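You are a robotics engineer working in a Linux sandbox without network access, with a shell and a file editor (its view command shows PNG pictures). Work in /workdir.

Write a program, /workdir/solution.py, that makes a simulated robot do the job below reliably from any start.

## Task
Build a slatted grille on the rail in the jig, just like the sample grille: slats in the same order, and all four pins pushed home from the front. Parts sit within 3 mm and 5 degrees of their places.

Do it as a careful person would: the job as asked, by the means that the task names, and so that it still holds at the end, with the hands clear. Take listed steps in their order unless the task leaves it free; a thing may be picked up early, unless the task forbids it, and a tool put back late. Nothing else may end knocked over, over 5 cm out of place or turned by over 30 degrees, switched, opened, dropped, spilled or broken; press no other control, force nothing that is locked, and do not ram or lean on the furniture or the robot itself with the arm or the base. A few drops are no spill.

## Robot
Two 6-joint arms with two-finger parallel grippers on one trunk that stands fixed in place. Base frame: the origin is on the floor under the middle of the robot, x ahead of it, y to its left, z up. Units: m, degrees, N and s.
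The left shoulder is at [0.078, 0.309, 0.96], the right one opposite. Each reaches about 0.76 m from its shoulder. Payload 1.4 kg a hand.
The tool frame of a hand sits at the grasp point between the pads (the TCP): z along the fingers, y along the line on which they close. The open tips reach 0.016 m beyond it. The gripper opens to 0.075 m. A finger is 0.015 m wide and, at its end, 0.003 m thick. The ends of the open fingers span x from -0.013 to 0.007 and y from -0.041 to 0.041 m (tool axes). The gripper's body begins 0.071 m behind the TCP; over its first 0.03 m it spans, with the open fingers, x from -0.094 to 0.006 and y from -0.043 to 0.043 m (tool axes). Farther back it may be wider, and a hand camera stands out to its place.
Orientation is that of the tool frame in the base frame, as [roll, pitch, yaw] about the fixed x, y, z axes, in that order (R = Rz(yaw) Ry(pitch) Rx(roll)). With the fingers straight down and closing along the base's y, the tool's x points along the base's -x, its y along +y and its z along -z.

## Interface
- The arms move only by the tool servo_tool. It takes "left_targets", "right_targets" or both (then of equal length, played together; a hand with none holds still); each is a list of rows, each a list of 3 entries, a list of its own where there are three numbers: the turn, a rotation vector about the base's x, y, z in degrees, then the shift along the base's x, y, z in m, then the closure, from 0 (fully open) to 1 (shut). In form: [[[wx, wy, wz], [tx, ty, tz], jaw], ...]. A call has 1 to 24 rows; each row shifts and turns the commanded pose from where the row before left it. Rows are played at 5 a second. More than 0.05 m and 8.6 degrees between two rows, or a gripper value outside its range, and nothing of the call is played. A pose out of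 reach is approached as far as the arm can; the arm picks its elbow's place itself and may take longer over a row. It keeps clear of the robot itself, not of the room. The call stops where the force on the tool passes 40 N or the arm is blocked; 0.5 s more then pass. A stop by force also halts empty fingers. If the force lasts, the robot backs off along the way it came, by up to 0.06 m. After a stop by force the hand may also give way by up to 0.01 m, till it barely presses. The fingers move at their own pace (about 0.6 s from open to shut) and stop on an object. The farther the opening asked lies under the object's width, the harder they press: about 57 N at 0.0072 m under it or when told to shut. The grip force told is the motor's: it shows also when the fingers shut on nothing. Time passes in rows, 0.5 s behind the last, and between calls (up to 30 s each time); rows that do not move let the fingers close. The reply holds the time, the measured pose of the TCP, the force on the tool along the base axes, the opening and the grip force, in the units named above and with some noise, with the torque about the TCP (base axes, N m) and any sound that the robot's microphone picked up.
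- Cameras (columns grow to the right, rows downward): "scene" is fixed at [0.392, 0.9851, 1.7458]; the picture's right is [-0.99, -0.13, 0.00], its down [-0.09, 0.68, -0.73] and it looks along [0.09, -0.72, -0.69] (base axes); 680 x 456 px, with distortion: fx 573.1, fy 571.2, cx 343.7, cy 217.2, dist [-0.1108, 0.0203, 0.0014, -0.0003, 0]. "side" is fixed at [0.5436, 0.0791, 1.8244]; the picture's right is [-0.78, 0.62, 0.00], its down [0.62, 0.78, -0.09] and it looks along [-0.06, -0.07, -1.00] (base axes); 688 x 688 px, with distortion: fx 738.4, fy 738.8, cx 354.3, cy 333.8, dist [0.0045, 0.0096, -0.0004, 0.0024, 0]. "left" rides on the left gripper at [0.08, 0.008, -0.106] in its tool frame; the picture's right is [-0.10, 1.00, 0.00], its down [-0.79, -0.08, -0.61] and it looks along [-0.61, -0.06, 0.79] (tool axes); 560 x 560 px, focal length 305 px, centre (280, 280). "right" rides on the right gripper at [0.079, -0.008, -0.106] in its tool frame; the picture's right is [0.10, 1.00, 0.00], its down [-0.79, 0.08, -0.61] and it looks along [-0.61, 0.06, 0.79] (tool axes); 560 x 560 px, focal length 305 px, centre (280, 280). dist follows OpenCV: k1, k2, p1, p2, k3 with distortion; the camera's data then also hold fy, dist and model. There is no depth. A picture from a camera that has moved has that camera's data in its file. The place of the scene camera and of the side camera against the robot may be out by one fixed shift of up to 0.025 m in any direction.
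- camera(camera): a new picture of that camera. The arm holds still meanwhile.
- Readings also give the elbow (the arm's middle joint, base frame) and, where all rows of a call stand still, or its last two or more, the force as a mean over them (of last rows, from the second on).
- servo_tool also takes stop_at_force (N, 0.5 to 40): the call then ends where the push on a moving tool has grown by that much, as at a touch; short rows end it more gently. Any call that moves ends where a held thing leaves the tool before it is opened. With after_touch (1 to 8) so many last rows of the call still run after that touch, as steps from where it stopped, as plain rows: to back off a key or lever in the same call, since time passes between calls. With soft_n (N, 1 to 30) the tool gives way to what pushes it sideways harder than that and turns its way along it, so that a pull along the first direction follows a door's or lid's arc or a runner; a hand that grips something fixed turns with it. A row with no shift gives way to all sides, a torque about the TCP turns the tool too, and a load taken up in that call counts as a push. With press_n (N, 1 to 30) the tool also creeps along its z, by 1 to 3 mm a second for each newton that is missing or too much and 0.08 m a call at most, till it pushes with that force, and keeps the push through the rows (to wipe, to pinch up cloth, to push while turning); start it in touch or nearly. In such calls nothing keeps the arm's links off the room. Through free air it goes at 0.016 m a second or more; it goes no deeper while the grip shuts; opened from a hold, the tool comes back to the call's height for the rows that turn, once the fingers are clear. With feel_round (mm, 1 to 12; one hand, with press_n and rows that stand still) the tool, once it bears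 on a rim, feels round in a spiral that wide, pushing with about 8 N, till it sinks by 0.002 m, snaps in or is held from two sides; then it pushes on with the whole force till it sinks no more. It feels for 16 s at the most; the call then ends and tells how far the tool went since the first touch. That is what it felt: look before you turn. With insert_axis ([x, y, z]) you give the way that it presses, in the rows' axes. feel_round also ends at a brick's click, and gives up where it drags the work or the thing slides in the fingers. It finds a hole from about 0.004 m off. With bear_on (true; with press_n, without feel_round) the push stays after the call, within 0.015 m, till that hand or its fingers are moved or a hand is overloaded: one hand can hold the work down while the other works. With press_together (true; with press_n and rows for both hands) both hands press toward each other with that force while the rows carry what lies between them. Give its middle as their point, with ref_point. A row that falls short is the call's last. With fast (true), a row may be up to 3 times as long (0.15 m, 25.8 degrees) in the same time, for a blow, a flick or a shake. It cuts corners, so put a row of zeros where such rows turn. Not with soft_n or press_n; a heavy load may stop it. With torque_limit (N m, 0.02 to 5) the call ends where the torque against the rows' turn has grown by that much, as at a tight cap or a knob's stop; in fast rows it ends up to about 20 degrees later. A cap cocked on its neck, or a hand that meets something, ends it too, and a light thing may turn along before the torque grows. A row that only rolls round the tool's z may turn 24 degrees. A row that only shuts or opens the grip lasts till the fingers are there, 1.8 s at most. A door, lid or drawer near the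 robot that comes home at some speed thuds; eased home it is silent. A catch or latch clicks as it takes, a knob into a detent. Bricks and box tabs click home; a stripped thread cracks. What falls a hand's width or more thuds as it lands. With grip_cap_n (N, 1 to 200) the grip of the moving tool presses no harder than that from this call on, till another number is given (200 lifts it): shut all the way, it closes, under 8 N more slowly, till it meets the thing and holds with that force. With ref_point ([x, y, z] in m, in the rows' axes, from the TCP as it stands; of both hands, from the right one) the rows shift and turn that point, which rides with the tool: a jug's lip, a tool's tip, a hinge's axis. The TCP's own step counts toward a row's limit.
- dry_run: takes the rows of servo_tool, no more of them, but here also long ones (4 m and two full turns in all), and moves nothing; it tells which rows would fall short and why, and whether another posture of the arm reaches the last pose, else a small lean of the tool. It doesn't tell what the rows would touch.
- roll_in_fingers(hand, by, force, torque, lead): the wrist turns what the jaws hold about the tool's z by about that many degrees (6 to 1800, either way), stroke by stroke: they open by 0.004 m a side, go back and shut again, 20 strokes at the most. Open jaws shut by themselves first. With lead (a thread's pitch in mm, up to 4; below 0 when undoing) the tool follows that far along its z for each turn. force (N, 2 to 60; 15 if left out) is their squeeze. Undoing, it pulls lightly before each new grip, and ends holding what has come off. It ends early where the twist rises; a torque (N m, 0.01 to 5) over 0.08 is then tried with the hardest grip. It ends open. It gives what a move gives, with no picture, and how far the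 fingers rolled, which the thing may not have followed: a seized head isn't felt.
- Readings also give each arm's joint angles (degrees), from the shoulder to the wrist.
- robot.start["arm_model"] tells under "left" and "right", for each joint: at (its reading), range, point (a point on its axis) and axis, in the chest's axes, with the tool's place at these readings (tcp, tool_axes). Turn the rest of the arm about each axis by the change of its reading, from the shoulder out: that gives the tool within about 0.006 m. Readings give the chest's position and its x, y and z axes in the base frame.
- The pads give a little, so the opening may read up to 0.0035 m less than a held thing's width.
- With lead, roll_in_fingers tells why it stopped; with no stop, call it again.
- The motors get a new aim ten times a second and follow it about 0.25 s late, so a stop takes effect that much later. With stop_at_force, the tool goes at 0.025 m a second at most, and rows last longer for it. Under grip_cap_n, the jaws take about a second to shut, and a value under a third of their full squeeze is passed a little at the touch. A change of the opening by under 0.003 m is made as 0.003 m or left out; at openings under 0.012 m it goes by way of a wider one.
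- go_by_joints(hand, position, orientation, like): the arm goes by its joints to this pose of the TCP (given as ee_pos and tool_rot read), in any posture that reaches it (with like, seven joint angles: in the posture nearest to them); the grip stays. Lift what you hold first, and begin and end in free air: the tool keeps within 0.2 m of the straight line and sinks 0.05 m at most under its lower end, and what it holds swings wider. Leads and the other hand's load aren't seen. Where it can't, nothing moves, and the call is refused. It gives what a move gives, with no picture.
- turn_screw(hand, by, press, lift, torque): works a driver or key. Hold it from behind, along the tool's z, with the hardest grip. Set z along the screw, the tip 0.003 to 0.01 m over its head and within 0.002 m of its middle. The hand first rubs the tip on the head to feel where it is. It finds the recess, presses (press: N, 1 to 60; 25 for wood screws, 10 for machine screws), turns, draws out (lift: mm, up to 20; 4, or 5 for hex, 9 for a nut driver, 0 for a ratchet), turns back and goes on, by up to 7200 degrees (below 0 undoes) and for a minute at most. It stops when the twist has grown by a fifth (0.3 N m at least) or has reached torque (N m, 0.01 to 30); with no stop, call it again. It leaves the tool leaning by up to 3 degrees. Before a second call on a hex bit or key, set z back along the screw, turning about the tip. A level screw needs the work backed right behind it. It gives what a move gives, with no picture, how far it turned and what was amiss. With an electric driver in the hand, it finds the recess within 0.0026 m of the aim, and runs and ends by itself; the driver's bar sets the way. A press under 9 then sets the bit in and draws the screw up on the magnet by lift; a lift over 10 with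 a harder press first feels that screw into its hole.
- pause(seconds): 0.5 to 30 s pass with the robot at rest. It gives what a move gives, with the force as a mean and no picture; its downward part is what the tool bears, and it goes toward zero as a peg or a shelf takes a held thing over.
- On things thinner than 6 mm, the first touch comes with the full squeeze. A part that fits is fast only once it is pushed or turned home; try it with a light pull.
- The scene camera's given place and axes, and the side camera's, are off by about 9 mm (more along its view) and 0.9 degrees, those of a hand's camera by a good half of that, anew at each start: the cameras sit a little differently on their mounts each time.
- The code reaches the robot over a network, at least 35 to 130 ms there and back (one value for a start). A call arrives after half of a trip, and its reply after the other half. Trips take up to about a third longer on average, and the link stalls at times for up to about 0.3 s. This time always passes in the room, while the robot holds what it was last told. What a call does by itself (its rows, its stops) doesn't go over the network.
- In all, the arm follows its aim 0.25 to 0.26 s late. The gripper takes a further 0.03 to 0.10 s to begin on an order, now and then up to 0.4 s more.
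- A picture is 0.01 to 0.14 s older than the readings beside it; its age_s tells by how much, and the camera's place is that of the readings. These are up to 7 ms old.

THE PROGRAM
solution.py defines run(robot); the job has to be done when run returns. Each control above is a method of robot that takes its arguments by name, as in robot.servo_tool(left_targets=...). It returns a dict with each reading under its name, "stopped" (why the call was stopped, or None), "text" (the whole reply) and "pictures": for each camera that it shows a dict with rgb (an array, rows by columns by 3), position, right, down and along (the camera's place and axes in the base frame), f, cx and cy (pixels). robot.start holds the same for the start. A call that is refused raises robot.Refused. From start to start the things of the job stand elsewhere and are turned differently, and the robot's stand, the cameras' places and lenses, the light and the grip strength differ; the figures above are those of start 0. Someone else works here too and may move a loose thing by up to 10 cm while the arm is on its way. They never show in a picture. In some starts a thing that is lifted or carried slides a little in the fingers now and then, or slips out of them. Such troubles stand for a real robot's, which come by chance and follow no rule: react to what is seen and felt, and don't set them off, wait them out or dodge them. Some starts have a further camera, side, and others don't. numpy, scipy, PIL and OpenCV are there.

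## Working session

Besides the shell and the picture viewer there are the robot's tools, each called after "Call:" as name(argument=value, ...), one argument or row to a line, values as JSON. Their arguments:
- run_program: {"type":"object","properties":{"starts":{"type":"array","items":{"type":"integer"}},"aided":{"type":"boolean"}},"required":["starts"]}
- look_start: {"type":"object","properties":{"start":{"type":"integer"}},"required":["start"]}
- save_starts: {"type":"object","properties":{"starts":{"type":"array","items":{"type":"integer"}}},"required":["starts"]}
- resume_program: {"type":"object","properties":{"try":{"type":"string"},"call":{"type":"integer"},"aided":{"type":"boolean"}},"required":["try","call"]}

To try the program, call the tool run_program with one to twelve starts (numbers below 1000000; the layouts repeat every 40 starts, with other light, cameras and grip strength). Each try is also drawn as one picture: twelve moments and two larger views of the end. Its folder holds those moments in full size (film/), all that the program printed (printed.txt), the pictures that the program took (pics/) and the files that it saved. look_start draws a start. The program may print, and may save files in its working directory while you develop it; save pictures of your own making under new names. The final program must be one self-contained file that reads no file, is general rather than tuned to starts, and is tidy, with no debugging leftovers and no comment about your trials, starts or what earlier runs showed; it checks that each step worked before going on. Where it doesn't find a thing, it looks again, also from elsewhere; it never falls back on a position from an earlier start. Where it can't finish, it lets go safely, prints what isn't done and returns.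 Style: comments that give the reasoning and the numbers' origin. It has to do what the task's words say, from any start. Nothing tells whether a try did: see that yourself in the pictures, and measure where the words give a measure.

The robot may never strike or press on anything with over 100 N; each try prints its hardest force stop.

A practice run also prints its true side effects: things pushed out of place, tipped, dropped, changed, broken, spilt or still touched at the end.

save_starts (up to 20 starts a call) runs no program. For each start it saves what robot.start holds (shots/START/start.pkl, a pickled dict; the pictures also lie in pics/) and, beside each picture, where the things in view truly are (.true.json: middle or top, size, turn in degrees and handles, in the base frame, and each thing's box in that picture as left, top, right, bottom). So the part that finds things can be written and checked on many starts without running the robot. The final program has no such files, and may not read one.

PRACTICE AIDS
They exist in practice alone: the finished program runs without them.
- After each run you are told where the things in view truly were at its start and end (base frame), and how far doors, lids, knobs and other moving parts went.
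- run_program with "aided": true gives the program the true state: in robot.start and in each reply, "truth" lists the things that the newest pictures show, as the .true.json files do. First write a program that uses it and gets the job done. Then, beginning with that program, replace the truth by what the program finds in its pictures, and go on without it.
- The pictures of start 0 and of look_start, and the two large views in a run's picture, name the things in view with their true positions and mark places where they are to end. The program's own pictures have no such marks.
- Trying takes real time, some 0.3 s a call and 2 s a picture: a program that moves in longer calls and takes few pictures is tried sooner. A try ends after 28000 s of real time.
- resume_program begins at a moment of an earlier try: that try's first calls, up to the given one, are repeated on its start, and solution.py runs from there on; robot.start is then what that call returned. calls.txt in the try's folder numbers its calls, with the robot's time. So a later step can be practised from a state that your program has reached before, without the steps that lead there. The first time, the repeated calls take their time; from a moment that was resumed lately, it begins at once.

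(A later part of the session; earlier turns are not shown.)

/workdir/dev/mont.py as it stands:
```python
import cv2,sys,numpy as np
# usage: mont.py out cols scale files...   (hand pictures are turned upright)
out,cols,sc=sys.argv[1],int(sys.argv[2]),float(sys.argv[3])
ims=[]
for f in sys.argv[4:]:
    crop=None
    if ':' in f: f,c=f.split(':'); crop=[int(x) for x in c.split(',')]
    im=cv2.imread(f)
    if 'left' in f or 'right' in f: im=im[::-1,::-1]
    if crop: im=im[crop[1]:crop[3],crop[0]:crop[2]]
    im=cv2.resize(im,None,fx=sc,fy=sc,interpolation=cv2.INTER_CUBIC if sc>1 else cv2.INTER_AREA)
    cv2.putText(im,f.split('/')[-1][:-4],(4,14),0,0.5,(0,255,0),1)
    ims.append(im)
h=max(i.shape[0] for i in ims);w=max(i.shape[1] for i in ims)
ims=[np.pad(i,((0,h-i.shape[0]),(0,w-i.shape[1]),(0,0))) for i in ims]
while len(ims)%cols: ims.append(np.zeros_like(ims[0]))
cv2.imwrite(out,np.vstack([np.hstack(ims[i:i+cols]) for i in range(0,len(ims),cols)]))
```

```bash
            outside, beyond = self.colours(number, T, points + gap * outward, material)
            use = (front1 != front2) & valid
            hits += np.sum(use * inside * (1 - np.where(beyond, outside, 0.3)), 1)
            count += np.sum(use + 0.15 * (front1 != front2), 1) / 1.15
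        return hits / np.maximum(count, 1)

    def on_bench(self, kind, area, most):
        """The likeliest poses of a thing at rest in an area ((x, y) low and high), best first."""
        shape = kind.rough
        size = np.sort(np.ptp(shape.corners, axis=0))
        step = np.clip(size[1] / 3, 4 * MM, 12 * MM)
        turn = min(2.5 * step / size[2], 0.5)
        spots = np.mgrid[area[0][0]:area[1][0]:step, area[0][1]:area[1][1]:step].reshape(2, -1).T
        spots = poses(np.c_[spots, np.full(len(spots), BENCH)], np.zeros(3))
        found = []
        for rest in kind.rests:
            first = shape.solids[0]
            middle = at(rest, first.corners.mean(0))[None] * Z
            suit = [np.prod(self.colours(n, spots, middle, first.material), 0) for n in range(len(self.shots))]
            likely = spots[np.argsort(-np.sum(suit, 0)[:, 0])[:min(np.sum(np.max(suit, 0) > 0.3), 2000)]]
            T = (likely[:, None] @ poses(np.zeros(3), np.outer(np.arange(0, 2 * np.pi, turn), Z)) @ rest)
            T = T.reshape(-1, 4, 4)
            T = T[np.argsort(-self.filled(shape, T))[:12000]]
            score = self.outlined(shape, T, step)
            for _ in range(most):
                if score.max(initial=0) > 0.2:
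                    best = T[score.argmax()]
                    score[np.linalg.norm(T[:, :3, 3] - best[:3, 3], axis=1) < size[2] / 5] = 0
                    found.append(self.climb(shape, best, step, turn))
        return sorted(found, key=lambda entry: -entry[0])[:most]

    def climb(self, shape, T, step, turn):
        moves = np.array(list(itertools.product((0, -1, 1), repeat=3)))
        for scale in (0.5, 0.5, 0.5, 0.25, 0.25, 0.12):
            tries = poses(T[:3, 3] + moves * (1, 1, 0) * step * scale, moves * Z * turn * scale) \
                @ pose(rotation=T[:3, :3])
            score = (self.outlined(shape, tries, step) + self.outlined(shape, tries, step / 2.5)) / 2
            T = tries[score.argmax()]
        return score.max(), T
E
cat > src/60_space.py <<'E'


# ----------------------------------------------------------------------------
# Free space and paths through it
# ----------------------------------------------------------------------------

class Space:
    """The bench and a scene of shapes to keep clear of."""

    def __init__(self, scene):
        self.solids = [(solid, inv(T)) for shape, T in scene for solid in shape.solids]
        corners = [at(T, solid.corners) for shape, T in scene for solid in shape.solids]
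        self.low = np.reshape([points.min(0) for points in corners], (-1, 3))
        self.high = np.reshape([points.max(0) for points in corners], (-1, 3))

    def near(self, points, reach):
        return np.flatnonzero(np.maximum(self.low - points.max(0), points.min(0) - self.high).max(1) < reach)

    def clearance(self, shapes, enough, bench=BENCH):
        """The least gap to the shapes, up to enough."""
        least = enough
        for shape, T in shapes:
            corners = at(T, shape.corners)
            least = min(least, corners[:, 2].min() - bench)
            for solid in shape.solids if len(self.near(corners, least)) else ():
                for i in self.near(at(T, solid.corners), least):
                    other, back = self.solids[i]
                    between = back @ T
                    least = min(least, other.distance(solid.probes, between),
                                solid.distance(other.probes, inv(between)))
            if least < -5 * MM:
                break
        return least


class Route:
    """A path for one arm in joint space: straight if that is free, else by two random trees
    that grow toward each other (RRT-Connect), shortened afterwards."""

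    MARGIN = 16 * MM  # the moving arm strays from its path by up to a centimetre

    def __init__(self, arm, space, start, goal, random):
        self.arm, self.space, self.random = arm, space, random
        self.ends = [(q, self.gap(q)) for q in (start, goal)]

    def gap(self, q):
        return self.arm.clearance(self.space, q, 60 * MM)

    def spare(self, q):
        """Ends may lie closer to things than the margin; it grows with the way from them."""
        return self.gap(q) - min(self.MARGIN, *(gap - 2 * MM + 0.08 * stride(q, end) for end, gap in self.ends))

    def advance(self, a, b):
        """The share of the straight way from a to b that is free."""
        done = share = 0.0
        while done < 1:
            spare = self.spare(a + share * (b - a))
            if spare < 0:
                break
            done, share = share, min(1.0, share + (spare + 8 * MM) / (stride(a, b) + 1e-9))
        return done

    def find(self):
        (start, _), (goal, _) = self.ends
        if self.advance(start, goal) == 1:
            return [start, goal]
        trees = [[[start]], [[goal]]]  # each a list of paths from its root
        for attempt in range(300):
            aim = start + self.random.random() * (goal - start) + (0, -0.2, -0.1, 0, 0, 0) \
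                + self.random.normal(size=6) * self.random.uniform(0.03, 0.2) / np.maximum(Arm.LEVERS, 0.3)
            aim = np.clip(aim, self.arm.low + 0.2, self.arm.high - 0.2)
            halves = []
            for tree in trees[::(-1) ** attempt]:
                path = min(tree, key=lambda path: stride(path[-1], aim))
                share = self.advance(path[-1], aim)
                aim = path[-1] + (share if share == 1 else 0.8 * share) * (aim - path[-1])
                halves.append(path + [aim])
                if share > 0:
                    tree.append(halves[-1])
            if share == 1:
                first, second = halves[::(-1) ** attempt]
                return self.shorten(first + second[-2::-1])
        return None

    def shorten(self, path):
        for _ in range(25):
            if len(path) > 2:
                i, j = np.sort(self.random.choice(len(path) - 1, 2, replace=False))
                a, b = (path[k] + self.random.random() * (path[k + 1] - path[k]) for k in (i, j))
                if self.advance(a, b) == 1:
                    path = path[:i + 1] + [a, b] + path[j + 1:]
        return path


def stride(a, b):
    """The most that the hand moves between two postures."""
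    return np.abs(a - b) @ Arm.LEVERS
E
python3 - <<'E'
p='/workdir/src/30_arm.py'; s=open(p).read()
s=s.replace("        self.index = belief.add(self.SPREAD.ravel())","        self.belief = belief\n        self.index = belief.add(self, self.SPREAD.ravel()).reshape(self.SPREAD.shape)")
s=s.replace("full[:, self.index] = own.reshape(6, -1)","full[:, self.index] = own")
s=s.replace('''    def corrected(self, state, change):
        return state + change.reshape(state.shape)
''','''    corrected = staticmethod(np.add)

    def moved_to(self, read):
        """Takes a new reading. What the error table doesn't model fades with the way gone."""
        q = self.angles(read)
        way = np.abs(q - self.q).max()
        for row, reach in ((self.WANDER, 40 * DEG), (self.PLAY, 1.5 * DEG)):
            keep = np.exp(-way / reach)
            self.state[row] *= keep
            self.belief.loosen(self.index[row], np.diag((1 - keep ** 2) * self.SPREAD[row] ** 2), keep)
        self.q = q
''')
s=s.replace('''    def hand(self, tool, width):
        return [(FINGERS[side], tool @ pose(Y * side * width / 2)) for side in (1, -1)] \\
            + [(PALM, tool), (LENS, tool)]

    def shapes(self, q, width):
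        frames = self.frames(q)
        return self.hand(frames[-1] @ self.flange, width) \\
            + [(WRIST, frames[3]), (LIMB, frames[2]), (LIMB, frames[1])]
''','''    def shapes(self, q, width):
        """From the fingers back to the upper arm."""
        frames = self.frames(q)
        return hand_shapes(frames[-1] @ self.flange, width) \\
            + [(WRIST, frames[3]), (LIMB, frames[2]), (LIMB, frames[1])]

    def clearance(self, space, q, enough, width=None):
        """The arm's least gap to a space and to its own upper arm. Without a width for the
        fingers, the hand is taken as it is, with what it holds."""
        *shapes, (_, upper) = self.shapes(q, self.width if width is None else width)
        tool = shapes[2][1]
        if width is None and self.held:
            shapes.append((self.held.shape, tool @ self.held.state))
        return space.clearance(shapes, min(enough, LIMB.solids[0].distance(LENS.corners, inv(upper) @ tool)))


def hand_shapes(tool, width):
    return [(FINGERS[side], tool @ pose(Y * side * width / 2)) for side in (1, -1)] \\
        + [(PALM, tool), (LENS, tool)]
''')
open(p,'w').write(s)
p='/workdir/src/25_parts.py'; s=open(p).read()
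s=s[:s.index('class Kind:')]+'''class Kind:
    """A sort of thing: its shape, the turns that leave it the same, the ways it can lie, and
    a rough shape by which to spot it."""

    def __init__(self, name, shape, same, rests, rough=None):
        self.name, self.shape, self.same = name, shape, np.array(same)
        self.rests = [shifted(T, -Z * at(T, shape.corners)[:, 2].min()) for T in rests]
        self.rough = rough.done() if rough else shape


UPRIGHT, FLAT, UPSIDE_DOWN = spin(Y, 0), spin(Y, 90), spin(Y, 180)
END_FOR_END = [UPRIGHT, spin(Z, 180)]
JIG = Kind("jig", jig_shape(), END_FOR_END, [UPRIGHT],
           Shape().box(9, 100, (64, RAIL_TOP), BEECH).box(40, 125, (0, 40), PINE))
RACK = Kind("rack", rack_shape(), END_FOR_END, [UPRIGHT], Shape().box(112, 60, (0, 12), PINE))
BLOCK = Kind("pin block", block_shape(), END_FOR_END, [UPRIGHT])
SAMPLE = Kind("sample grille", sample_shape(), END_FOR_END, [UPRIGHT],
              Shape().box(9, 100, (40, RAIL_TOP), BEECH).box(39.5, 110, (0, 40), PINE)
              .box(9, (74, 100), (RAIL_TOP, 260), BEECH).box(9, (-74, -100), (RAIL_TOP, 260), BEECH))
STILE = Kind("stile", stile_shape(), END_FOR_END, [FLAT, UPRIGHT], Shape().box(9, SHOULDER, 13, BEECH))
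RAIL = Kind("top rail", add_rail(Shape(), 16, -16).done(), END_FOR_END, [UPRIGHT, FLAT])
# A fallen pin leans on its head's rim and its tip: 3.5 mm down over 17 mm is 11 degrees.
PIN = Kind("pin", pin_shape(), [spin(Z, a) for a in range(0, 360, 15)], [spin(Y, 79), UPSIDE_DOWN])
SLATS = {material: Kind(name + " slat", Shape().box(3, 81, SLAT_WIDTH[material] / 2, material, 0.85).done(),
                        END_FOR_END + [spin(X, 180), UPSIDE_DOWN], [FLAT, UPRIGHT])
         for material, name in ((BEECH, "beech"), (WHITE, "white"), (WALNUT, "walnut"))}
'''
open(p,'w').write(s)
E
cat > src/70_cell.py <<'E'


# ----------------------------------------------------------------------------
# The robot at its bench: moving and looking
# ----------------------------------------------------------------------------

class Trouble(Exception):
    """A step didn't work as it should have."""


class Cell:
    """The two arms and what they know of the things on the bench."""

    ROWS = 24                # a call's limit
    ROW = (0.04, 8 * DEG)    # a little under a row's limits
    ROOM = 7 * DEG           # kept from the joints' ends, for corrections

    def __init__(self, robot):
        self.robot, self.belief = robot, Belief()
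        self.random = np.random.default_rng(0)
        self.arms = [Arm(name, robot.start, self.belief) for name in ("left", "right")]
        self.fixtures = [Body(kind, self.belief) for kind in (JIG, SAMPLE, RACK, RACK, BLOCK)]
        self.jig, self.sample, *self.racks, self.block = self.fixtures
        self.parts = []
        # The plate that carries the arms, and until the bench is surveyed, all that may stand on it.
        self.plate = Shape().bulk((-300, 130), 520, (0, 890), ROBOT).done()
        self.unknown = Shape().bulk((420, 1200), 900, (0, 1050), ANY).bulk((0, 420), 900, (0, 950), ANY).done()

    def other(self, arm):
        return self.arms[arm is self.arms[0]]

    def bodies(self):
        return [body for body in self.fixtures + self.parts if body.known]

    def space(self, arm, alone=False, without=()):
        """What the arm must not touch; alone leaves out the other arm and what that holds."""
        other = self.other(arm)
        scene = [(body.shape, body.place()) for body in self.bodies()
                 if body is not arm.held and body not in without and not (alone and body is other.held)]
        scene += [(self.plate, np.eye(4)), (self.unknown, np.eye(4))]
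        return Space(scene + ([] if alone else other.shapes(other.q, other.width)))

    # --- moving

    def take(self, reply):
        self.reply = reply
        for arm in self.arms:
            arm.moved_to(arm.read_pose(reply))
            arm.width = reply[arm.name + "_gripper_width"]

    def play(self, arm, postures, opening=None, **options):
        """Plays one row for each posture. Tells whether all were played without a stop."""
        if opening is not None:
            arm.opening = float(np.clip(opening, 0, FULL_OPENING))
        for first in range(0, len(postures), self.ROWS):
            rows = []
            for q in postures[first:first + self.ROWS]:
                before, arm.command = arm.command, arm.as_read(q)
                rows.append([(rotvec(arm.command[:3, :3] @ before[:3, :3].T) / DEG).tolist(),
                             (arm.command - before)[:3, 3].tolist(), 1 - arm.opening / FULL_OPENING])
            self.take(self.robot.servo_tool(**{arm.name + "_targets": rows}, **options))
            log_move(self, arm, len(rows))  #DBG
            if self.reply["stopped"]:
                arm.command = arm.read_pose(self.reply)  # a stop sets the command to the reading
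                return False
        return True

    def paced(self, arm, path, pace=1.0):
        """Postures along a path, from the commanded one on, each a row's length from the last."""
        path = [arm.angles(arm.command), *path]
        fine = np.vstack([np.linspace(a, b, int(stride(a, b) / (5 * MM)) + 2) for a, b in zip(path, path[1:])])
        tools = [arm.as_read(q) for q in fine]
        steps = np.array([twist_between(a, b) for a, b in zip(tools, tools[1:])]).reshape(-1, 2, 3)
        rows = np.r_[0, np.cumsum((np.linalg.norm(steps, axis=2) / self.ROW).max(1))] / pace
        # Shorter rows at both ends, so that the arm starts and stops gently.
        speeds = np.r_[0.5, np.ones(max(0, math.ceil(rows[-1] - 1.25))), 0.5, 0.25]
        marks = np.cumsum(speeds) / speeds.sum() * rows[-1]
        return list(np.transpose([np.interp(marks, rows, angles) for angles in fine.T]))

    def travel(self, arm, goal):
        """Takes the arm to a posture, round all that is known; the other arm makes way if need be."""
        for attempt in range(2):
            space = self.space(arm)
            free = arm.clearance(space, goal, 3 * MM) > min(
                2 * MM, arm.clearance(self.space(arm, alone=True), goal, 3 * MM) - MM)
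            path = Route(arm, space, arm.q, goal, self.random).find() if free else None
            if path:
                if not self.play(arm, self.paced(arm, path[1:])) or stride(arm.q, goal) > 0.05:
                    raise Trouble(f"the {arm.name} arm was stopped on its way")
                return
            if attempt == 0 and stride(goal, arm.parked) > 0:
                self.park(self.other(arm))
        raise Trouble(f"no free way for the {arm.name} arm")

    def park(self, arm):
        if stride(arm.q, arm.parked) > 0.03:
            self.travel(arm, arm.parked)

    def make_way(self, arm, postures, width=None):
        """Parks the other arm if it is near any of these postures."""
        other = self.other(arm)
        space = Space(other.shapes(other.q, other.width))
        if any(space.clearance(arm.shapes(q, FULL_OPENING), 0.03, bench=0) < 0.03 for q in postures):
            self.park(other)

    def grip(self, arm, opening, **options):
        self.play(arm, [arm.angles(arm.command)], opening, **options)

    # --- looking

    def shoot(self, arm):
        data = self.robot.camera(camera=arm.name)["pictures"][arm.name]
        arm.moved_to(camera_pose(data) @ inv(arm.mount))
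        shot, other = Shot(data, arm), self.other(arm)
        back = inv(shot.place())
        robot = arm.shapes(arm.q, arm.width)[2:3] + other.shapes(other.q, other.width)
        shot.robot = [(shape, back @ T) for shape, T in robot]
        shot.fingers = [Finger(arm, side) for side in (1, -1)]
        shot.raw = data["rgb"]  #DBG
        return self.freeze(shot)

    def freeze(self, shot, without=()):
        """Fixes the shot's camera, and lets all that is known hide what is looked for in it."""
        shot.frozen = shot.place()
        shot.scenery = shot.robot
        shot.scenery = shot.scene(shot.fingers + [body for body in self.bodies() if body not in without])
        return shot

    def learn(self, shot, guesses=()):
        """Updates the belief from a new shot. Things that aren't where they should be are left
        out, and shot.agreement tells which those are."""
        shot.frozen, shot.agreement, shot.seen = None, {}, {}
        things, amiss = shot.fingers + self.bodies(), []
        while things:
            shot.scenery = shot.robot
            shot.scenery = shot.scene(amiss)
            fit = Fit(self.belief, [shot], things, {key: guesses[key] for key in guesses if key in things})
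            shot.agreement.update(fit.agreement)
            shot.seen.update(fit.seen)
            wrong = [thing for thing in things if fit.seen[thing] > 0 and fit.agreement[thing] < 0.4]
            if not wrong:
                fit.keep()
                break
            fit.undo()
            amiss += wrong
            things = [thing for thing in things if thing not in wrong]
        log_shot(self, shot, fit)  #DBG
        return self.freeze(shot)

    def look(self, arm):
        return self.learn(self.shoot(arm))

    def viewpoints(self, arm, points, distance, toward, leeway):
        """Postures from which the camera has the points in its picture, with their costs: for
        straying from the distance and from the direction toward the camera, and for the way there."""
        count = 12000
        turns = Rotation.random(count, self.random).as_rotvec()
        # The half of the picture that the fingers leave free, in focal lengths.
        aim = unit(np.c_[self.random.uniform((-0.55, -0.65), (0.55, 0.0), (count, 2)), np.ones(count)])
        far = self.random.uniform(0, 1, count) ** 2
        cameras = poses(points.mean(0), turns)
        sight = np.einsum("hij,hj->hi", cameras[:, :3, :3], aim)
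        cameras[:, :3, 3] -= sight * (distance * (1 + far))[:, None]
        cost = (np.arccos(np.clip(-sight @ unit(toward), -1, 1)) / (leeway * DEG)) ** 2 + 4 * far
        cameras, cost = cameras[cost < 12], cost[cost < 12]
        q = arm.solve(cameras @ inv(arm.lens()))
        seen = carried(np.linalg.inv(cameras), points)
        good = (arm.room(q) > 1.5 * self.ROOM) & np.all(np.abs(seen[..., :2]) < 0.85 * seen[..., 2:], (1, 2))
        return zip((cost + 1.5 * stride(q, arm.q))[good], itertools.repeat(arm), q[good])

    def view(self, points, distance, toward=Z, leeway=30, arms=None, of=()):
        """Brings a free hand's camera to where it has a clear view of the points, which belong
        to the bodies named in of. Gives that arm."""
        points = np.reshape(points, (-1, 3))
        arms = arms or [arm for arm in self.arms if not arm.held]
        options = [option for arm in arms for option in self.viewpoints(arm, points, distance, toward, leeway)]
        spaces = {arm: self.space(arm) for arm in arms}
        scene = [(body.shape, body.place()) for body in self.bodies() if body not in of]
        best = (np.inf, None, None)
        for cost, arm, q in sorted(options, key=lambda option: option[0])[:250]:
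            if cost < best[0] and arm.clearance(spaces[arm], q, Route.MARGIN) >= Route.MARGIN:
                other, back = self.other(arm), inv(arm.place(q) @ arm.lens())
                shapes = scene + arm.shapes(q, arm.width)[:3] + other.shapes(other.q, other.width)
                seen = at(back, points)
                depth = cast(Pinhole(), [(shape, back @ T) for shape, T in shapes], Pinhole().project(seen))[0]
                hidden = np.mean(depth < seen[:, 2] - 5 * MM)
                best = min(best, (cost + 12 * hidden, arm, q), key=lambda option: option[0])
        _, arm, q = best
        if arm is None:
            raise Trouble("no place to look from")
        log("view", arm.name, "cost", round(best[0], 1))  #DBG
        self.travel(arm, q)
        return arm
E
cat > src/75_survey.py <<'E'


class Survey(Cell):
    """Finds the fixtures and the parts, and reads the sample."""

    SURE = 0.6  # agreement of a thing's edges from which it counts as found
    WITHIN_REACH = ((0.15, -0.6), (0.95, 0.6))

    def find_fixtures(self):
        """Both hands look over the bench from high up, which also calibrates them."""
        spots = [(0.52, 0.1), (0.45, 0.25), (0.62, 0.15), (0.45, 0.0), (0.6, 0.3), (0.65, -0.05),
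                 (0.35, 0.35), (0.35, 0.1), (0.7, 0.2), (0.5, 0.4)]
        for arm in self.arms:
            self.grip(arm, 8 * MM)
        for number, (x, y) in enumerate(spots):
            for arm in self.arms:
                self.view((x, y * arm.side, BENCH), 0.45, (-0.6, 0, 1), 25, [arm])
                shot = self.shoot(arm)
                self.learn(shot, self.spot_fixtures(shot))
            if number >= 2 and all(fixture.known for fixture in self.fixtures):
                return self.fence_in()
        raise Trouble("not found: " + ", ".join(body.kind.name for body in self.fixtures if not body.known))

    def spot_fixtures(self, shot):
        """Looks for the missing fixtures; an arm that is not yet calibrated looks for all of them.
        Gives their poses in the camera's frame."""
        slope = shot.arm.derivative(len(self.belief.cov))[3:]
        lost = np.trace(slope @ self.belief.cov @ slope.T) > (1.2 * DEG) ** 2
        wanted = [body for body in self.fixtures if lost or not body.known]
        self.freeze(shot, without=wanted)
        guesses = {}
        for kind in dict.fromkeys(body.kind for body in wanted):
            for rough, T in Scan([shot]).on_bench(kind, self.WITHIN_REACH, 3):
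                fitted, agreement = polish([shot], kind, T, doubt(12, 4))
                pixels = shot.project(at(inv(shot.place()) @ fitted, kind.rough.points))
                log("spot", kind.name, round(rough, 2), round(agreement, 2), T[:2, 3], shot.holds(pixels).mean().round(2))  #DBG
                if agreement < self.SURE or shot.holds(pixels).mean() < 0.7:
                    continue
                free = [body for body in wanted if body.kind is kind and body not in guesses]
                same = [body for body in free if body.known and norm((body.place() - T)[:3, 3]) < 0.12]
                for body in (same or [body for body in free if not body.known])[:1]:
                    facing = body.place()[:3, 0] if body.known else X
                    turn = max(kind.same, key=lambda turn: (T @ turn)[:3, 0] @ facing)
                    if not body.known:
                        body.put(T @ turn, doubt((60, 60, 0), (0, 0, 10)))
                    guesses[body] = inv(shot.place()) @ fitted @ turn
                    shot.scenery.append((kind.shape, guesses[body]))
        return guesses

    def fence_in(self):
        """The job's own patch of the bench is that round its fixtures. Beside and behind it
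        other things may stand, so the arms stay high there."""
        corners = np.vstack([at(body.place(), body.shape.corners) for body in self.fixtures])[:, :2]
        self.patch = corners.min(0) - 0.05, corners.max(0) + 0.05
        (near, right), (far, left) = np.divide(self.patch, MM)
        top = BENCH / MM
        self.unknown = Shape().bulk((far, far + 300), 1000, (0, 1600), ANY)
        for edge, way in ((left, 1), (right, -1)):
            self.unknown.bulk((near, far), (edge, edge + way * 150), (0, top + 90), ANY)
            self.unknown.bulk((near, far), (edge + way * 150, edge + way * 600), (0, top + 280), ANY)
        self.unknown.done()
E
python3 - <<'E'
p='/workdir/src/40_vision.py'; s=open(p).read()
s=s.replace('''class Picture:
    """A hand camera's picture (a plain pinhole), with how well each pixel suits each material."""
''','''class Pinhole:
    f, centre = 1.0, np.zeros(2)

    def project(self, points):
        return points[..., :2] / np.maximum(points[..., 2:], 1e-4) * self.f + self.centre

    def rays(self, pixels):
        return np.c_[(pixels - self.centre) / self.f, np.ones(len(pixels))]


class Picture(Pinhole):
    """A hand camera's picture, with how well each pixel suits each material."""
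''')
a=s.rindex("    def project(self, points):"); b=s.index("    def holds(")
s=s[:a]+s[b:]
open(p,'w').write(s)
p='/workdir/src/30_arm.py'; s=open(p).read()
s=s.replace("        self.command = self.read_pose(start)","        self.parked = np.array([self.side * 15, -115, 95, 75, 0, 0]) * DEG  # drawn back, high and aside\n        self.command = self.read_pose(start)")
open(p,'w').write(s)
E
cat > dev/dbg.py <<'E'


# ---- development helpers
import pickle, time, os, traceback
np.set_printoptions(precision=4, suppress=True, linewidth=200)
_LOG = [None]; CALLS = [0]; _T0 = time.time()
def log(*a):
    if _LOG[0] is None: _LOG[0] = open('out.txt', 'w')
    print(f'[{CALLS[0]}]', *a, file=_LOG[0], flush=True)
def mmdeg(t): return np.r_[t[:3] / MM, t[3:] / DEG].round(1)
def log_move(c, arm, n):
    r = c.reply; T = arm.read_pose(r)
    log(' mv', arm.name[0], n, f"t={r['time_s']:.0f}", 'err', ((T - arm.command)[:3, 3] / MM).round(1), (rotvec(T[:3, :3] @ arm.command[:3, :3].T) / DEG).round(1),
        'F', r[arm.name + '_wrist_force'], 'w', round(arm.width / MM, 1), r[arm.name + '_grasp_force'], r['stopped'] or '', [f'{k}:{v}' for k, v in r.items() if 'sound' in k or 'hear' in k] or '')
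def draw(shot, name):
    E, off, _, tr = shot.debug; sc = 2
    im = cv2.resize(np.ascontiguousarray(np.asarray(shot.raw, np.uint8)[:, :, ::-1]), None, fx=sc, fy=sc, interpolation=cv2.INTER_CUBIC)
    for u, t in zip(E.pixel + off[:, None] * E.across, tr):
        cv2.circle(im, tuple(int(k) for k in np.clip(((u + .5) * sc - .5) * 16, -1e6, 1e6).round()), 14, (0, 255, 0) if t > .4 else (255, 0, 255), -1, cv2.LINE_AA, 4)
    cv2.imwrite(name, im[::-1, ::-1], [cv2.IMWRITE_JPEG_QUALITY, 80])
def log_shot(c, shot, fit):
    nm = lambda t: ''.join(w[:2] for w in t.kind.name.split()) if hasattr(t, 'kind') else 'F'
    new = shot.place(); ch = fit.change; fit.undo(); old = shot.place(); fit.apply(ch); F = pose([0, 0, .15])
    log(' pic', shot.arm.name[0], 'cam', mmdeg(twist_between(old @ F, new @ F)), ' '.join(f'{nm(t)}:{shot.agreement[t]:.2f}' for t in shot.seen if shot.seen[t] > 3))
    draw(shot, f'o{CALLS[0]:04d}.jpg')
class Counted:
    def __init__(s, robot): s.robot = robot; s.start = robot.start; s.Refused = robot.Refused; s.rec = []
    def __getattr__(s, name):
        def call(**k):
            CALLS[0] += 1; r = getattr(s.robot, name)(**k)
            s.rec.append((CALLS[0], name, k, {a: ({n: {x: y for x, y in p.items() if x != 'rgb'} for n, p in b.items()} if a == 'pictures' else b) for a, b in r.items()}))
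            if r.get('truth'): s.truth = r['truth']
            return r
        return call
def dev(main):
    def run(robot):
        robot = Counted(robot)
        try: main(robot)
        except Exception: log(traceback.format_exc()); print(traceback.format_exc()[-400:])
        log('real', round(time.time() - _T0), 'cpu', round(time.process_time()))
        pickle.dump((robot.start, robot.rec), open('rec.pkl', 'wb'))
    return run
E
cat > build.py <<'E'
#!/usr/bin/env python3
# build.py            -> development build (logs, overlays)
# build.py final      -> tidy build
# build.py exp/x.py   -> development build with an experiment's run()
import glob,sys
src=''.join(open(f).read() for f in sorted(glob.glob('/workdir/src/*.py')))
arg=sys.argv[1] if len(sys.argv)>1 else None
if arg=='final': src=''.join(l for l in src.splitlines(True) if '#DBG' not in l)
else: src+=open('/workdir/dev/dbg.py').read()+(open(arg).read() if arg else '')+'\nrun = dev(run)\n'
open('/workdir/solution.py','w').write(src); compile(src,'solution.py','exec')
E
chmod +x build.py
cat > exp/s1.py <<'E'
def run(robot):
    c=Survey(robot); log(os.getcwd(), os.path.exists('/workdir/src'))
    c.find_fixtures()
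    for b in c.fixtures: log(b.kind.name,b.place()[:3,3],rotvec(b.place()[:3,:3])/DEG)
    for a in c.arms: log(a.state[0]/DEG,mmdeg(a.state[a.ROOT]),mmdeg(a.state[a.MOUNT]))
E
./build.py exp/s1.py; head -5 runs/005_start2/calls.txt; grep -h "stopped\|commanded" runs/00[34]_start2/*.txt | head -5 | cut -c1-400
```

```text
1 1.8 s servo_tool
2 1.9 s camera
3 3.3 s servo_tool
4 3.4 s camera
5 4.8 s servo_tool
chest axes: [[1.0, 0.0, 0.0], [0.0, 1.0, 0.0], [0.0, 0.0, 1.0]] dict_keys(['stopped', 'text', 'time_s', 'left_ee_pos', 'left_tool_rot', 'left_wrist_force', 'left_moment', 'left_gripper_width', 'left_grasp_force', 'left_joint angles', 'left_elbow', 'right_ee_pos', 'right_tool_rot', 'right_wrist_force', 'right_moment', 'right_gripper_width', 'right_grasp_force', 'right_joint angles', 'right_elbow', 
taken dict_keys(['stopped', 'text', 'taken', 'pictures'])
 -> 31.4 [0.4434, 0.1294, 0.9096] [157.3, 26.7, 172.5] [-7.5, 5.9, 0.1] [33.7, 29.7, 0.0, 85.8, 50.8, 121.9, 27.7] stopped in row 4 (left hand): the force on the tool passed its limit at 44 N (the readings are from after the stop); the commanded pose is now the measured one [] 0.66
 -> 33.3 [0.4324, 0.137, 0.8971] [163.6, 36.5, -178.7] [-3.0, 4.1, 0.8] [33.9, 20.9, 0.0, 102.9, 34.7, 124.0, 34.0] stopped in row 6 (left hand): the force on the tool passed its limit at 53 N (the readings are from after the stop); the commanded pose is now the measured one [] 0.81
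 -> 35.7 [0.417, 0.1308, 0.8962] [165.7, 59.6, -164.2] [-3.0, 6.1, 1.0] [43.1, 18.3, 0.0, 115.7, 21.8, 147.5, 53.8] stopped in row 8 (left hand): the force on the tool passed its limit at 43 N (the readings are from after the stop); the commanded pose is now the measured one [] 0.97
```

Call:
run_program(
  starts=[2],
  aided=true,
)

```text
start 2: the program ran to its end; ended at 26 s after 14 calls; force stops 0; side effects: none; picture: runs/008_start2/film.png
truly, at the start (base frame, m): grille stile middle [0.251, -0.079, 0.749], turned 10.0 degrees; grille stile middle [0.363, -0.015, 0.749], turned 6.0 degrees; white slat middle [0.255, -0.3, 0.754], turned -90.0 degrees; beech slat middle [0.255, 0.24, 0.758], turned -90.0 degrees; walnut slat middle [0.407, -0.3, 0.754], turned -90.0 degrees; beech slat middle [0.293, 0.24, 0.758], turned -90.0 degrees; white slat middle [0.293, -0.3, 0.754], turned -90.0 degrees; beech slat middle [0.331, 0.24, 0.758], turned -90.0 degrees; white slat middle [0.331, -0.3, 0.754], turned -90.0 degrees; beech slat middle [0.369, 0.24, 0.758], turned -90.0 degrees; walnut slat middle [0.445, -0.3, 0.754], turned -90.0 degrees; beech slat middle [0.407, 0.24, 0.758], turned -90.0 degrees; white slat middle [0.369, -0.3, 0.754], turned -90.0 degrees; top grille rail middle [0.629, -0.283, 0.756], turned -58.0 degrees; walnut pin middle [0.52, 0.307, 0.757], turned -90.0 degrees; walnut pin middle [0.52, 0.262, 0.757], turned -90.0 degrees
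truly, at the end (base frame, m): grille stile middle [0.251, -0.079, 0.749], turned 10.0 degrees; grille stile middle [0.363, -0.015, 0.749], turned 6.0 degrees; white slat middle [0.255, -0.3, 0.754], turned -90.0 degrees; beech slat middle [0.255, 0.24, 0.758], turned -90.0 degrees; walnut slat middle [0.407, -0.3, 0.754], turned -90.0 degrees; beech slat middle [0.293, 0.24, 0.758], turned -90.0 degrees; white slat middle [0.293, -0.3, 0.754], turned -90.0 degrees; beech slat middle [0.331, 0.24, 0.758], turned -90.0 degrees; white slat middle [0.331, -0.3, 0.754], turned -90.0 degrees; beech slat middle [0.369, 0.24, 0.758], turned -90.0 degrees; walnut slat middle [0.445, -0.3, 0.754], turned -90.0 degrees; beech slat middle [0.407, 0.24, 0.758], turned -90.0 degrees; white slat middle [0.369, -0.3, 0.754], turned -90.0 degrees; top grille rail middle [0.629, -0.283, 0.756], turned -58.0 degrees; walnut pin middle [0.52, 0.307, 0.757], turned -90.0 degrees; walnut pin middle [0.52, 0.262, 0.757], turned -90.0 degrees
```

```bash
cd /workdir; cat runs/008_start2/out.txt | cut -c1-200; python3 dev/mont.py dev/a.png 3 0.55 runs/008_start2/o*.jpg
```

```text
[0] /workdir/runs/008_start2 True
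[1]  mv l 1 t=1 err [-0.1 -0.3 -0. ] [-0.  -0.  -0.1] F [-0.2, -0.6, -0.5] w 8.7 0.0  
[2]  mv r 1 t=3 err [ 0.1 -0.4  0. ] [-0.  -0.1 -0.2] F [0.2, -0.1, -0.4] w 8.9 0.1  
[2] view left cost 1.0
[3]  mv l 21 t=8 err [-2.2  0.8 -1. ] [-0.1  0.2  0.1] F [7.1, 0.1, 3.0] w 8.7 0.1  
[4] spot jig 0.55 0.93 [ 0.4426 -0.0344] 1.0
[4] spot jig 0.46 0.32 [ 0.444  -0.0974] 0.9
[4] spot jig 0.34 0.2 [0.5894 0.183 ] 1.0
[4] spot sample grille 0.52 0.95 [0.6284 0.1576] 0.77
[4] spot sample grille 0.42 0.63 [0.7154 0.2804] 0.78
[4] spot sample grille 0.41 0.82 [0.75  0.237] 0.65
[4] spot rack 0.5 0.45 [0.411  0.2926] 1.0
[4] spot rack 0.32 0.24 [0.2864 0.243 ] 1.0
[4] spot rack 0.31 0.34 [0.3014 0.177 ] 1.0
[4] spot pin block 0.72 0.9 [0.5266 0.2356] 1.0
[4] spot pin block 0.53 0.16 [0.5206 0.162 ] 1.0
[4] spot pin block 0.48 0.49 [0.39   0.2416] 1.0
[4]  pic l cam [ 1.1  3.4  3.2 -0.5  0.4  0.3] F:0.93 F:0.95 ji:0.94 sagr:0.97 pibl:0.94
[4] view right cost 0.7
[5]  mv r 10 t=12 err [ 0.  -1.5  0.5] [-0.5  0.3 -0.1] F [-3.1, -0.7, -0.8] w 8.9 0.0  
[6] spot jig 0.6 0.92 [ 0.459 -0.021] 0.94
[6] spot jig 0.48 0.33 [0.462 0.039] 0.75
[6] spot jig 0.28 0.18 [ 0.39   -0.2894] 1.0
[6] spot sample grille 0.53 0.72 [0.681 0.177] 0.34
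[6] spot sample grille 0.46 0.42 [0.7064 0.1516] 0.4
[6] spot sample grille 0.42 0.19 [ 0.3586 -0.0014] 0.58
[6] spot rack 0.59 0.64 [ 0.39  -0.294] 1.0
[6] spot rack 0.58 0.46 [ 0.459  -0.2956] 1.0
[6] spot rack 0.56 0.56 [ 0.3314 -0.2926] 1.0
[6] spot pin block 0.7 0.47 [0.6554 0.1694] 0.79
[6] spot pin block 0.68 0.53 [0.675  0.2236] 0.58
[6] spot pin block 0.64 0.52 [0.651  0.1574] 0.8
[6]  pic r cam [-6.1 -4.1  7.5 -0.3 -1.7 -1.5] F:1.00 F:1.00 ji:0.93 sagr:0.92 ra:0.54 pibl:0.66
[6] view left cost 1.0
[7]  mv l 7 t=15 err [ 0.1 -1.7 -2.9] [-0.2  0.3  0. ] F [0.4, -0.9, -2.6] w 8.7 0.0  
[8] spot jig 0.42 0.2 [0.294 0.195] 0.55
[8] spot jig 0.35 0.18 [0.3916 0.2024] 0.81
[8] spot jig 0.3 0.28 [0.618  0.1636] 1.0
[8] spot sample grille 0.59 0.95 [0.63  0.171] 0.96
[8] spot sample grille 0.46 0.51 [0.6946 0.273 ] 1.0
[8] spot sample grille 0.41 0.28 [0.681 0.069] 0.85
[8] spot rack 0.8 0.82 [0.3526 0.249 ] 0.91
[8] spot rack 0.63 0.33 [0.306 0.198] 0.58
[8] spot rack 0.57 0.54 [0.423  0.2506] 1.0
[8] spot pin block 0.82 0.88 [0.5264 0.2474] 1.0
[8] spot pin block 0.74 0.82 [0.525 0.24 ] 1.0
[8] spot pin block 0.72 0.58 [0.4576 0.081 ] 0.51
[8]  pic l cam [10.  -7.  -6.5  0.   0.3 -1. ] F:0.92 F:0.95 ji:0.97 sagr:0.95 ra:0.82 pibl:0.91
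[8] view right cost 12.7
[9]  mv r 12 t=19 err [ 0.7 -0.  -1.7] [-0.  -0.  -0.1] F [-2.6, -1.3, -2.6] w 8.9 0.0  
[10] spot jig 0.64 0.9 [ 0.4336 -0.0254] 1.0
[10] spot jig 0.42 0.33 [0.426 0.225] 1.0
[10] spot jig 0.41 0.32 [0.4336 0.057 ] 1.0
[10] spot sample grille 0.43 0.47 [0.5416 0.33  ] 1.0
[10] spot sample grille 0.39 0.45 [0.441 0.318] 1.0
[10] spot sample grille 0.38 0.43 [0.7094 0.591 ] 1.0
[10] spot rack 0.64 0.45 [ 0.4004 -0.348 ] 0.53
[10] spot rack 0.64 0.67 [0.339  0.2534] 1.0
[10] spot rack 0.63 0.62 [ 0.282 -0.297] 0.54
[10] spot pin block 0.64 0.62 [0.51  0.252] 1.0
[10] spot pin block 0.52 0.67 [ 0.4094 -0.3254] 0.65
[10] spot pin block 0.49 0.63 [0.654 0.312] 1.0
[10]  pic r cam [ 1.8 -4.  -2.5 -0.3 -0.5  0.3] F:0.93 F:0.91 ji:0.91 sagr:0.90 ra:0.32 ra:0.65 pibl:0.56
[10] view left cost 13.1
[11]  mv l 8 t=22 err [-0.9 -0.5  0.6] [0.2 0.2 0. ] F [-2.8, -1.0, 0.0] w 8.7 0.1  
[12]  pic l cam [-2.3  0.4  2.5 -0.3 -0.  -0.1] F:0.89 F:0.95 ji:0.98 sagr:0.97 ra:0.95 pibl:0.96
[12] view right cost 1.2
[13]  mv r 10 t=25 err [-2.1  0.3  0.8] [-0.2  0.2  0.2] F [-0.3, -0.1, 0.4] w 8.9 0.1  
[14]  pic r cam [-2.6 -2.4  0.4  0.7 -0.1 -1.2] F:0.97 F:0.94 ji:0.99 sagr:0.98 ra:0.18
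[14] jig [ 0.4359 -0.0279  0.74  ] [-0.      0.      0.1008]
[14] sample grille [0.6225 0.1684 0.74  ] [  0.       0.     -15.5447]
[14] rack [ 0.3807 -0.298   0.74  ] [ 0.      0.     -0.0049]
[14] rack [0.3404 0.2417 0.74  ] [0.     0.     0.0459]
[14] pin block [0.5103 0.2424 0.74  ] [0.     0.     0.1102]
[14] [ 0.0299 -2.1242  0.3619  1.922  -0.5971 -1.3038] [-0.3 -5.1 -4.   0.2 -0.3  0. ] [-1.4  1.   7.7 -0.7 -0.2  0.1]
[14] [ 0.7413 -0.3395  0.3042  2.0429 -1.1791 -0.5692] [ 0.3  1.6 -3.2 -0.1 -0.6  0.2] [ 0.9  1.3  5.5 -0.1  0.2 -0. ]
[14] real 19 cpu 6
```

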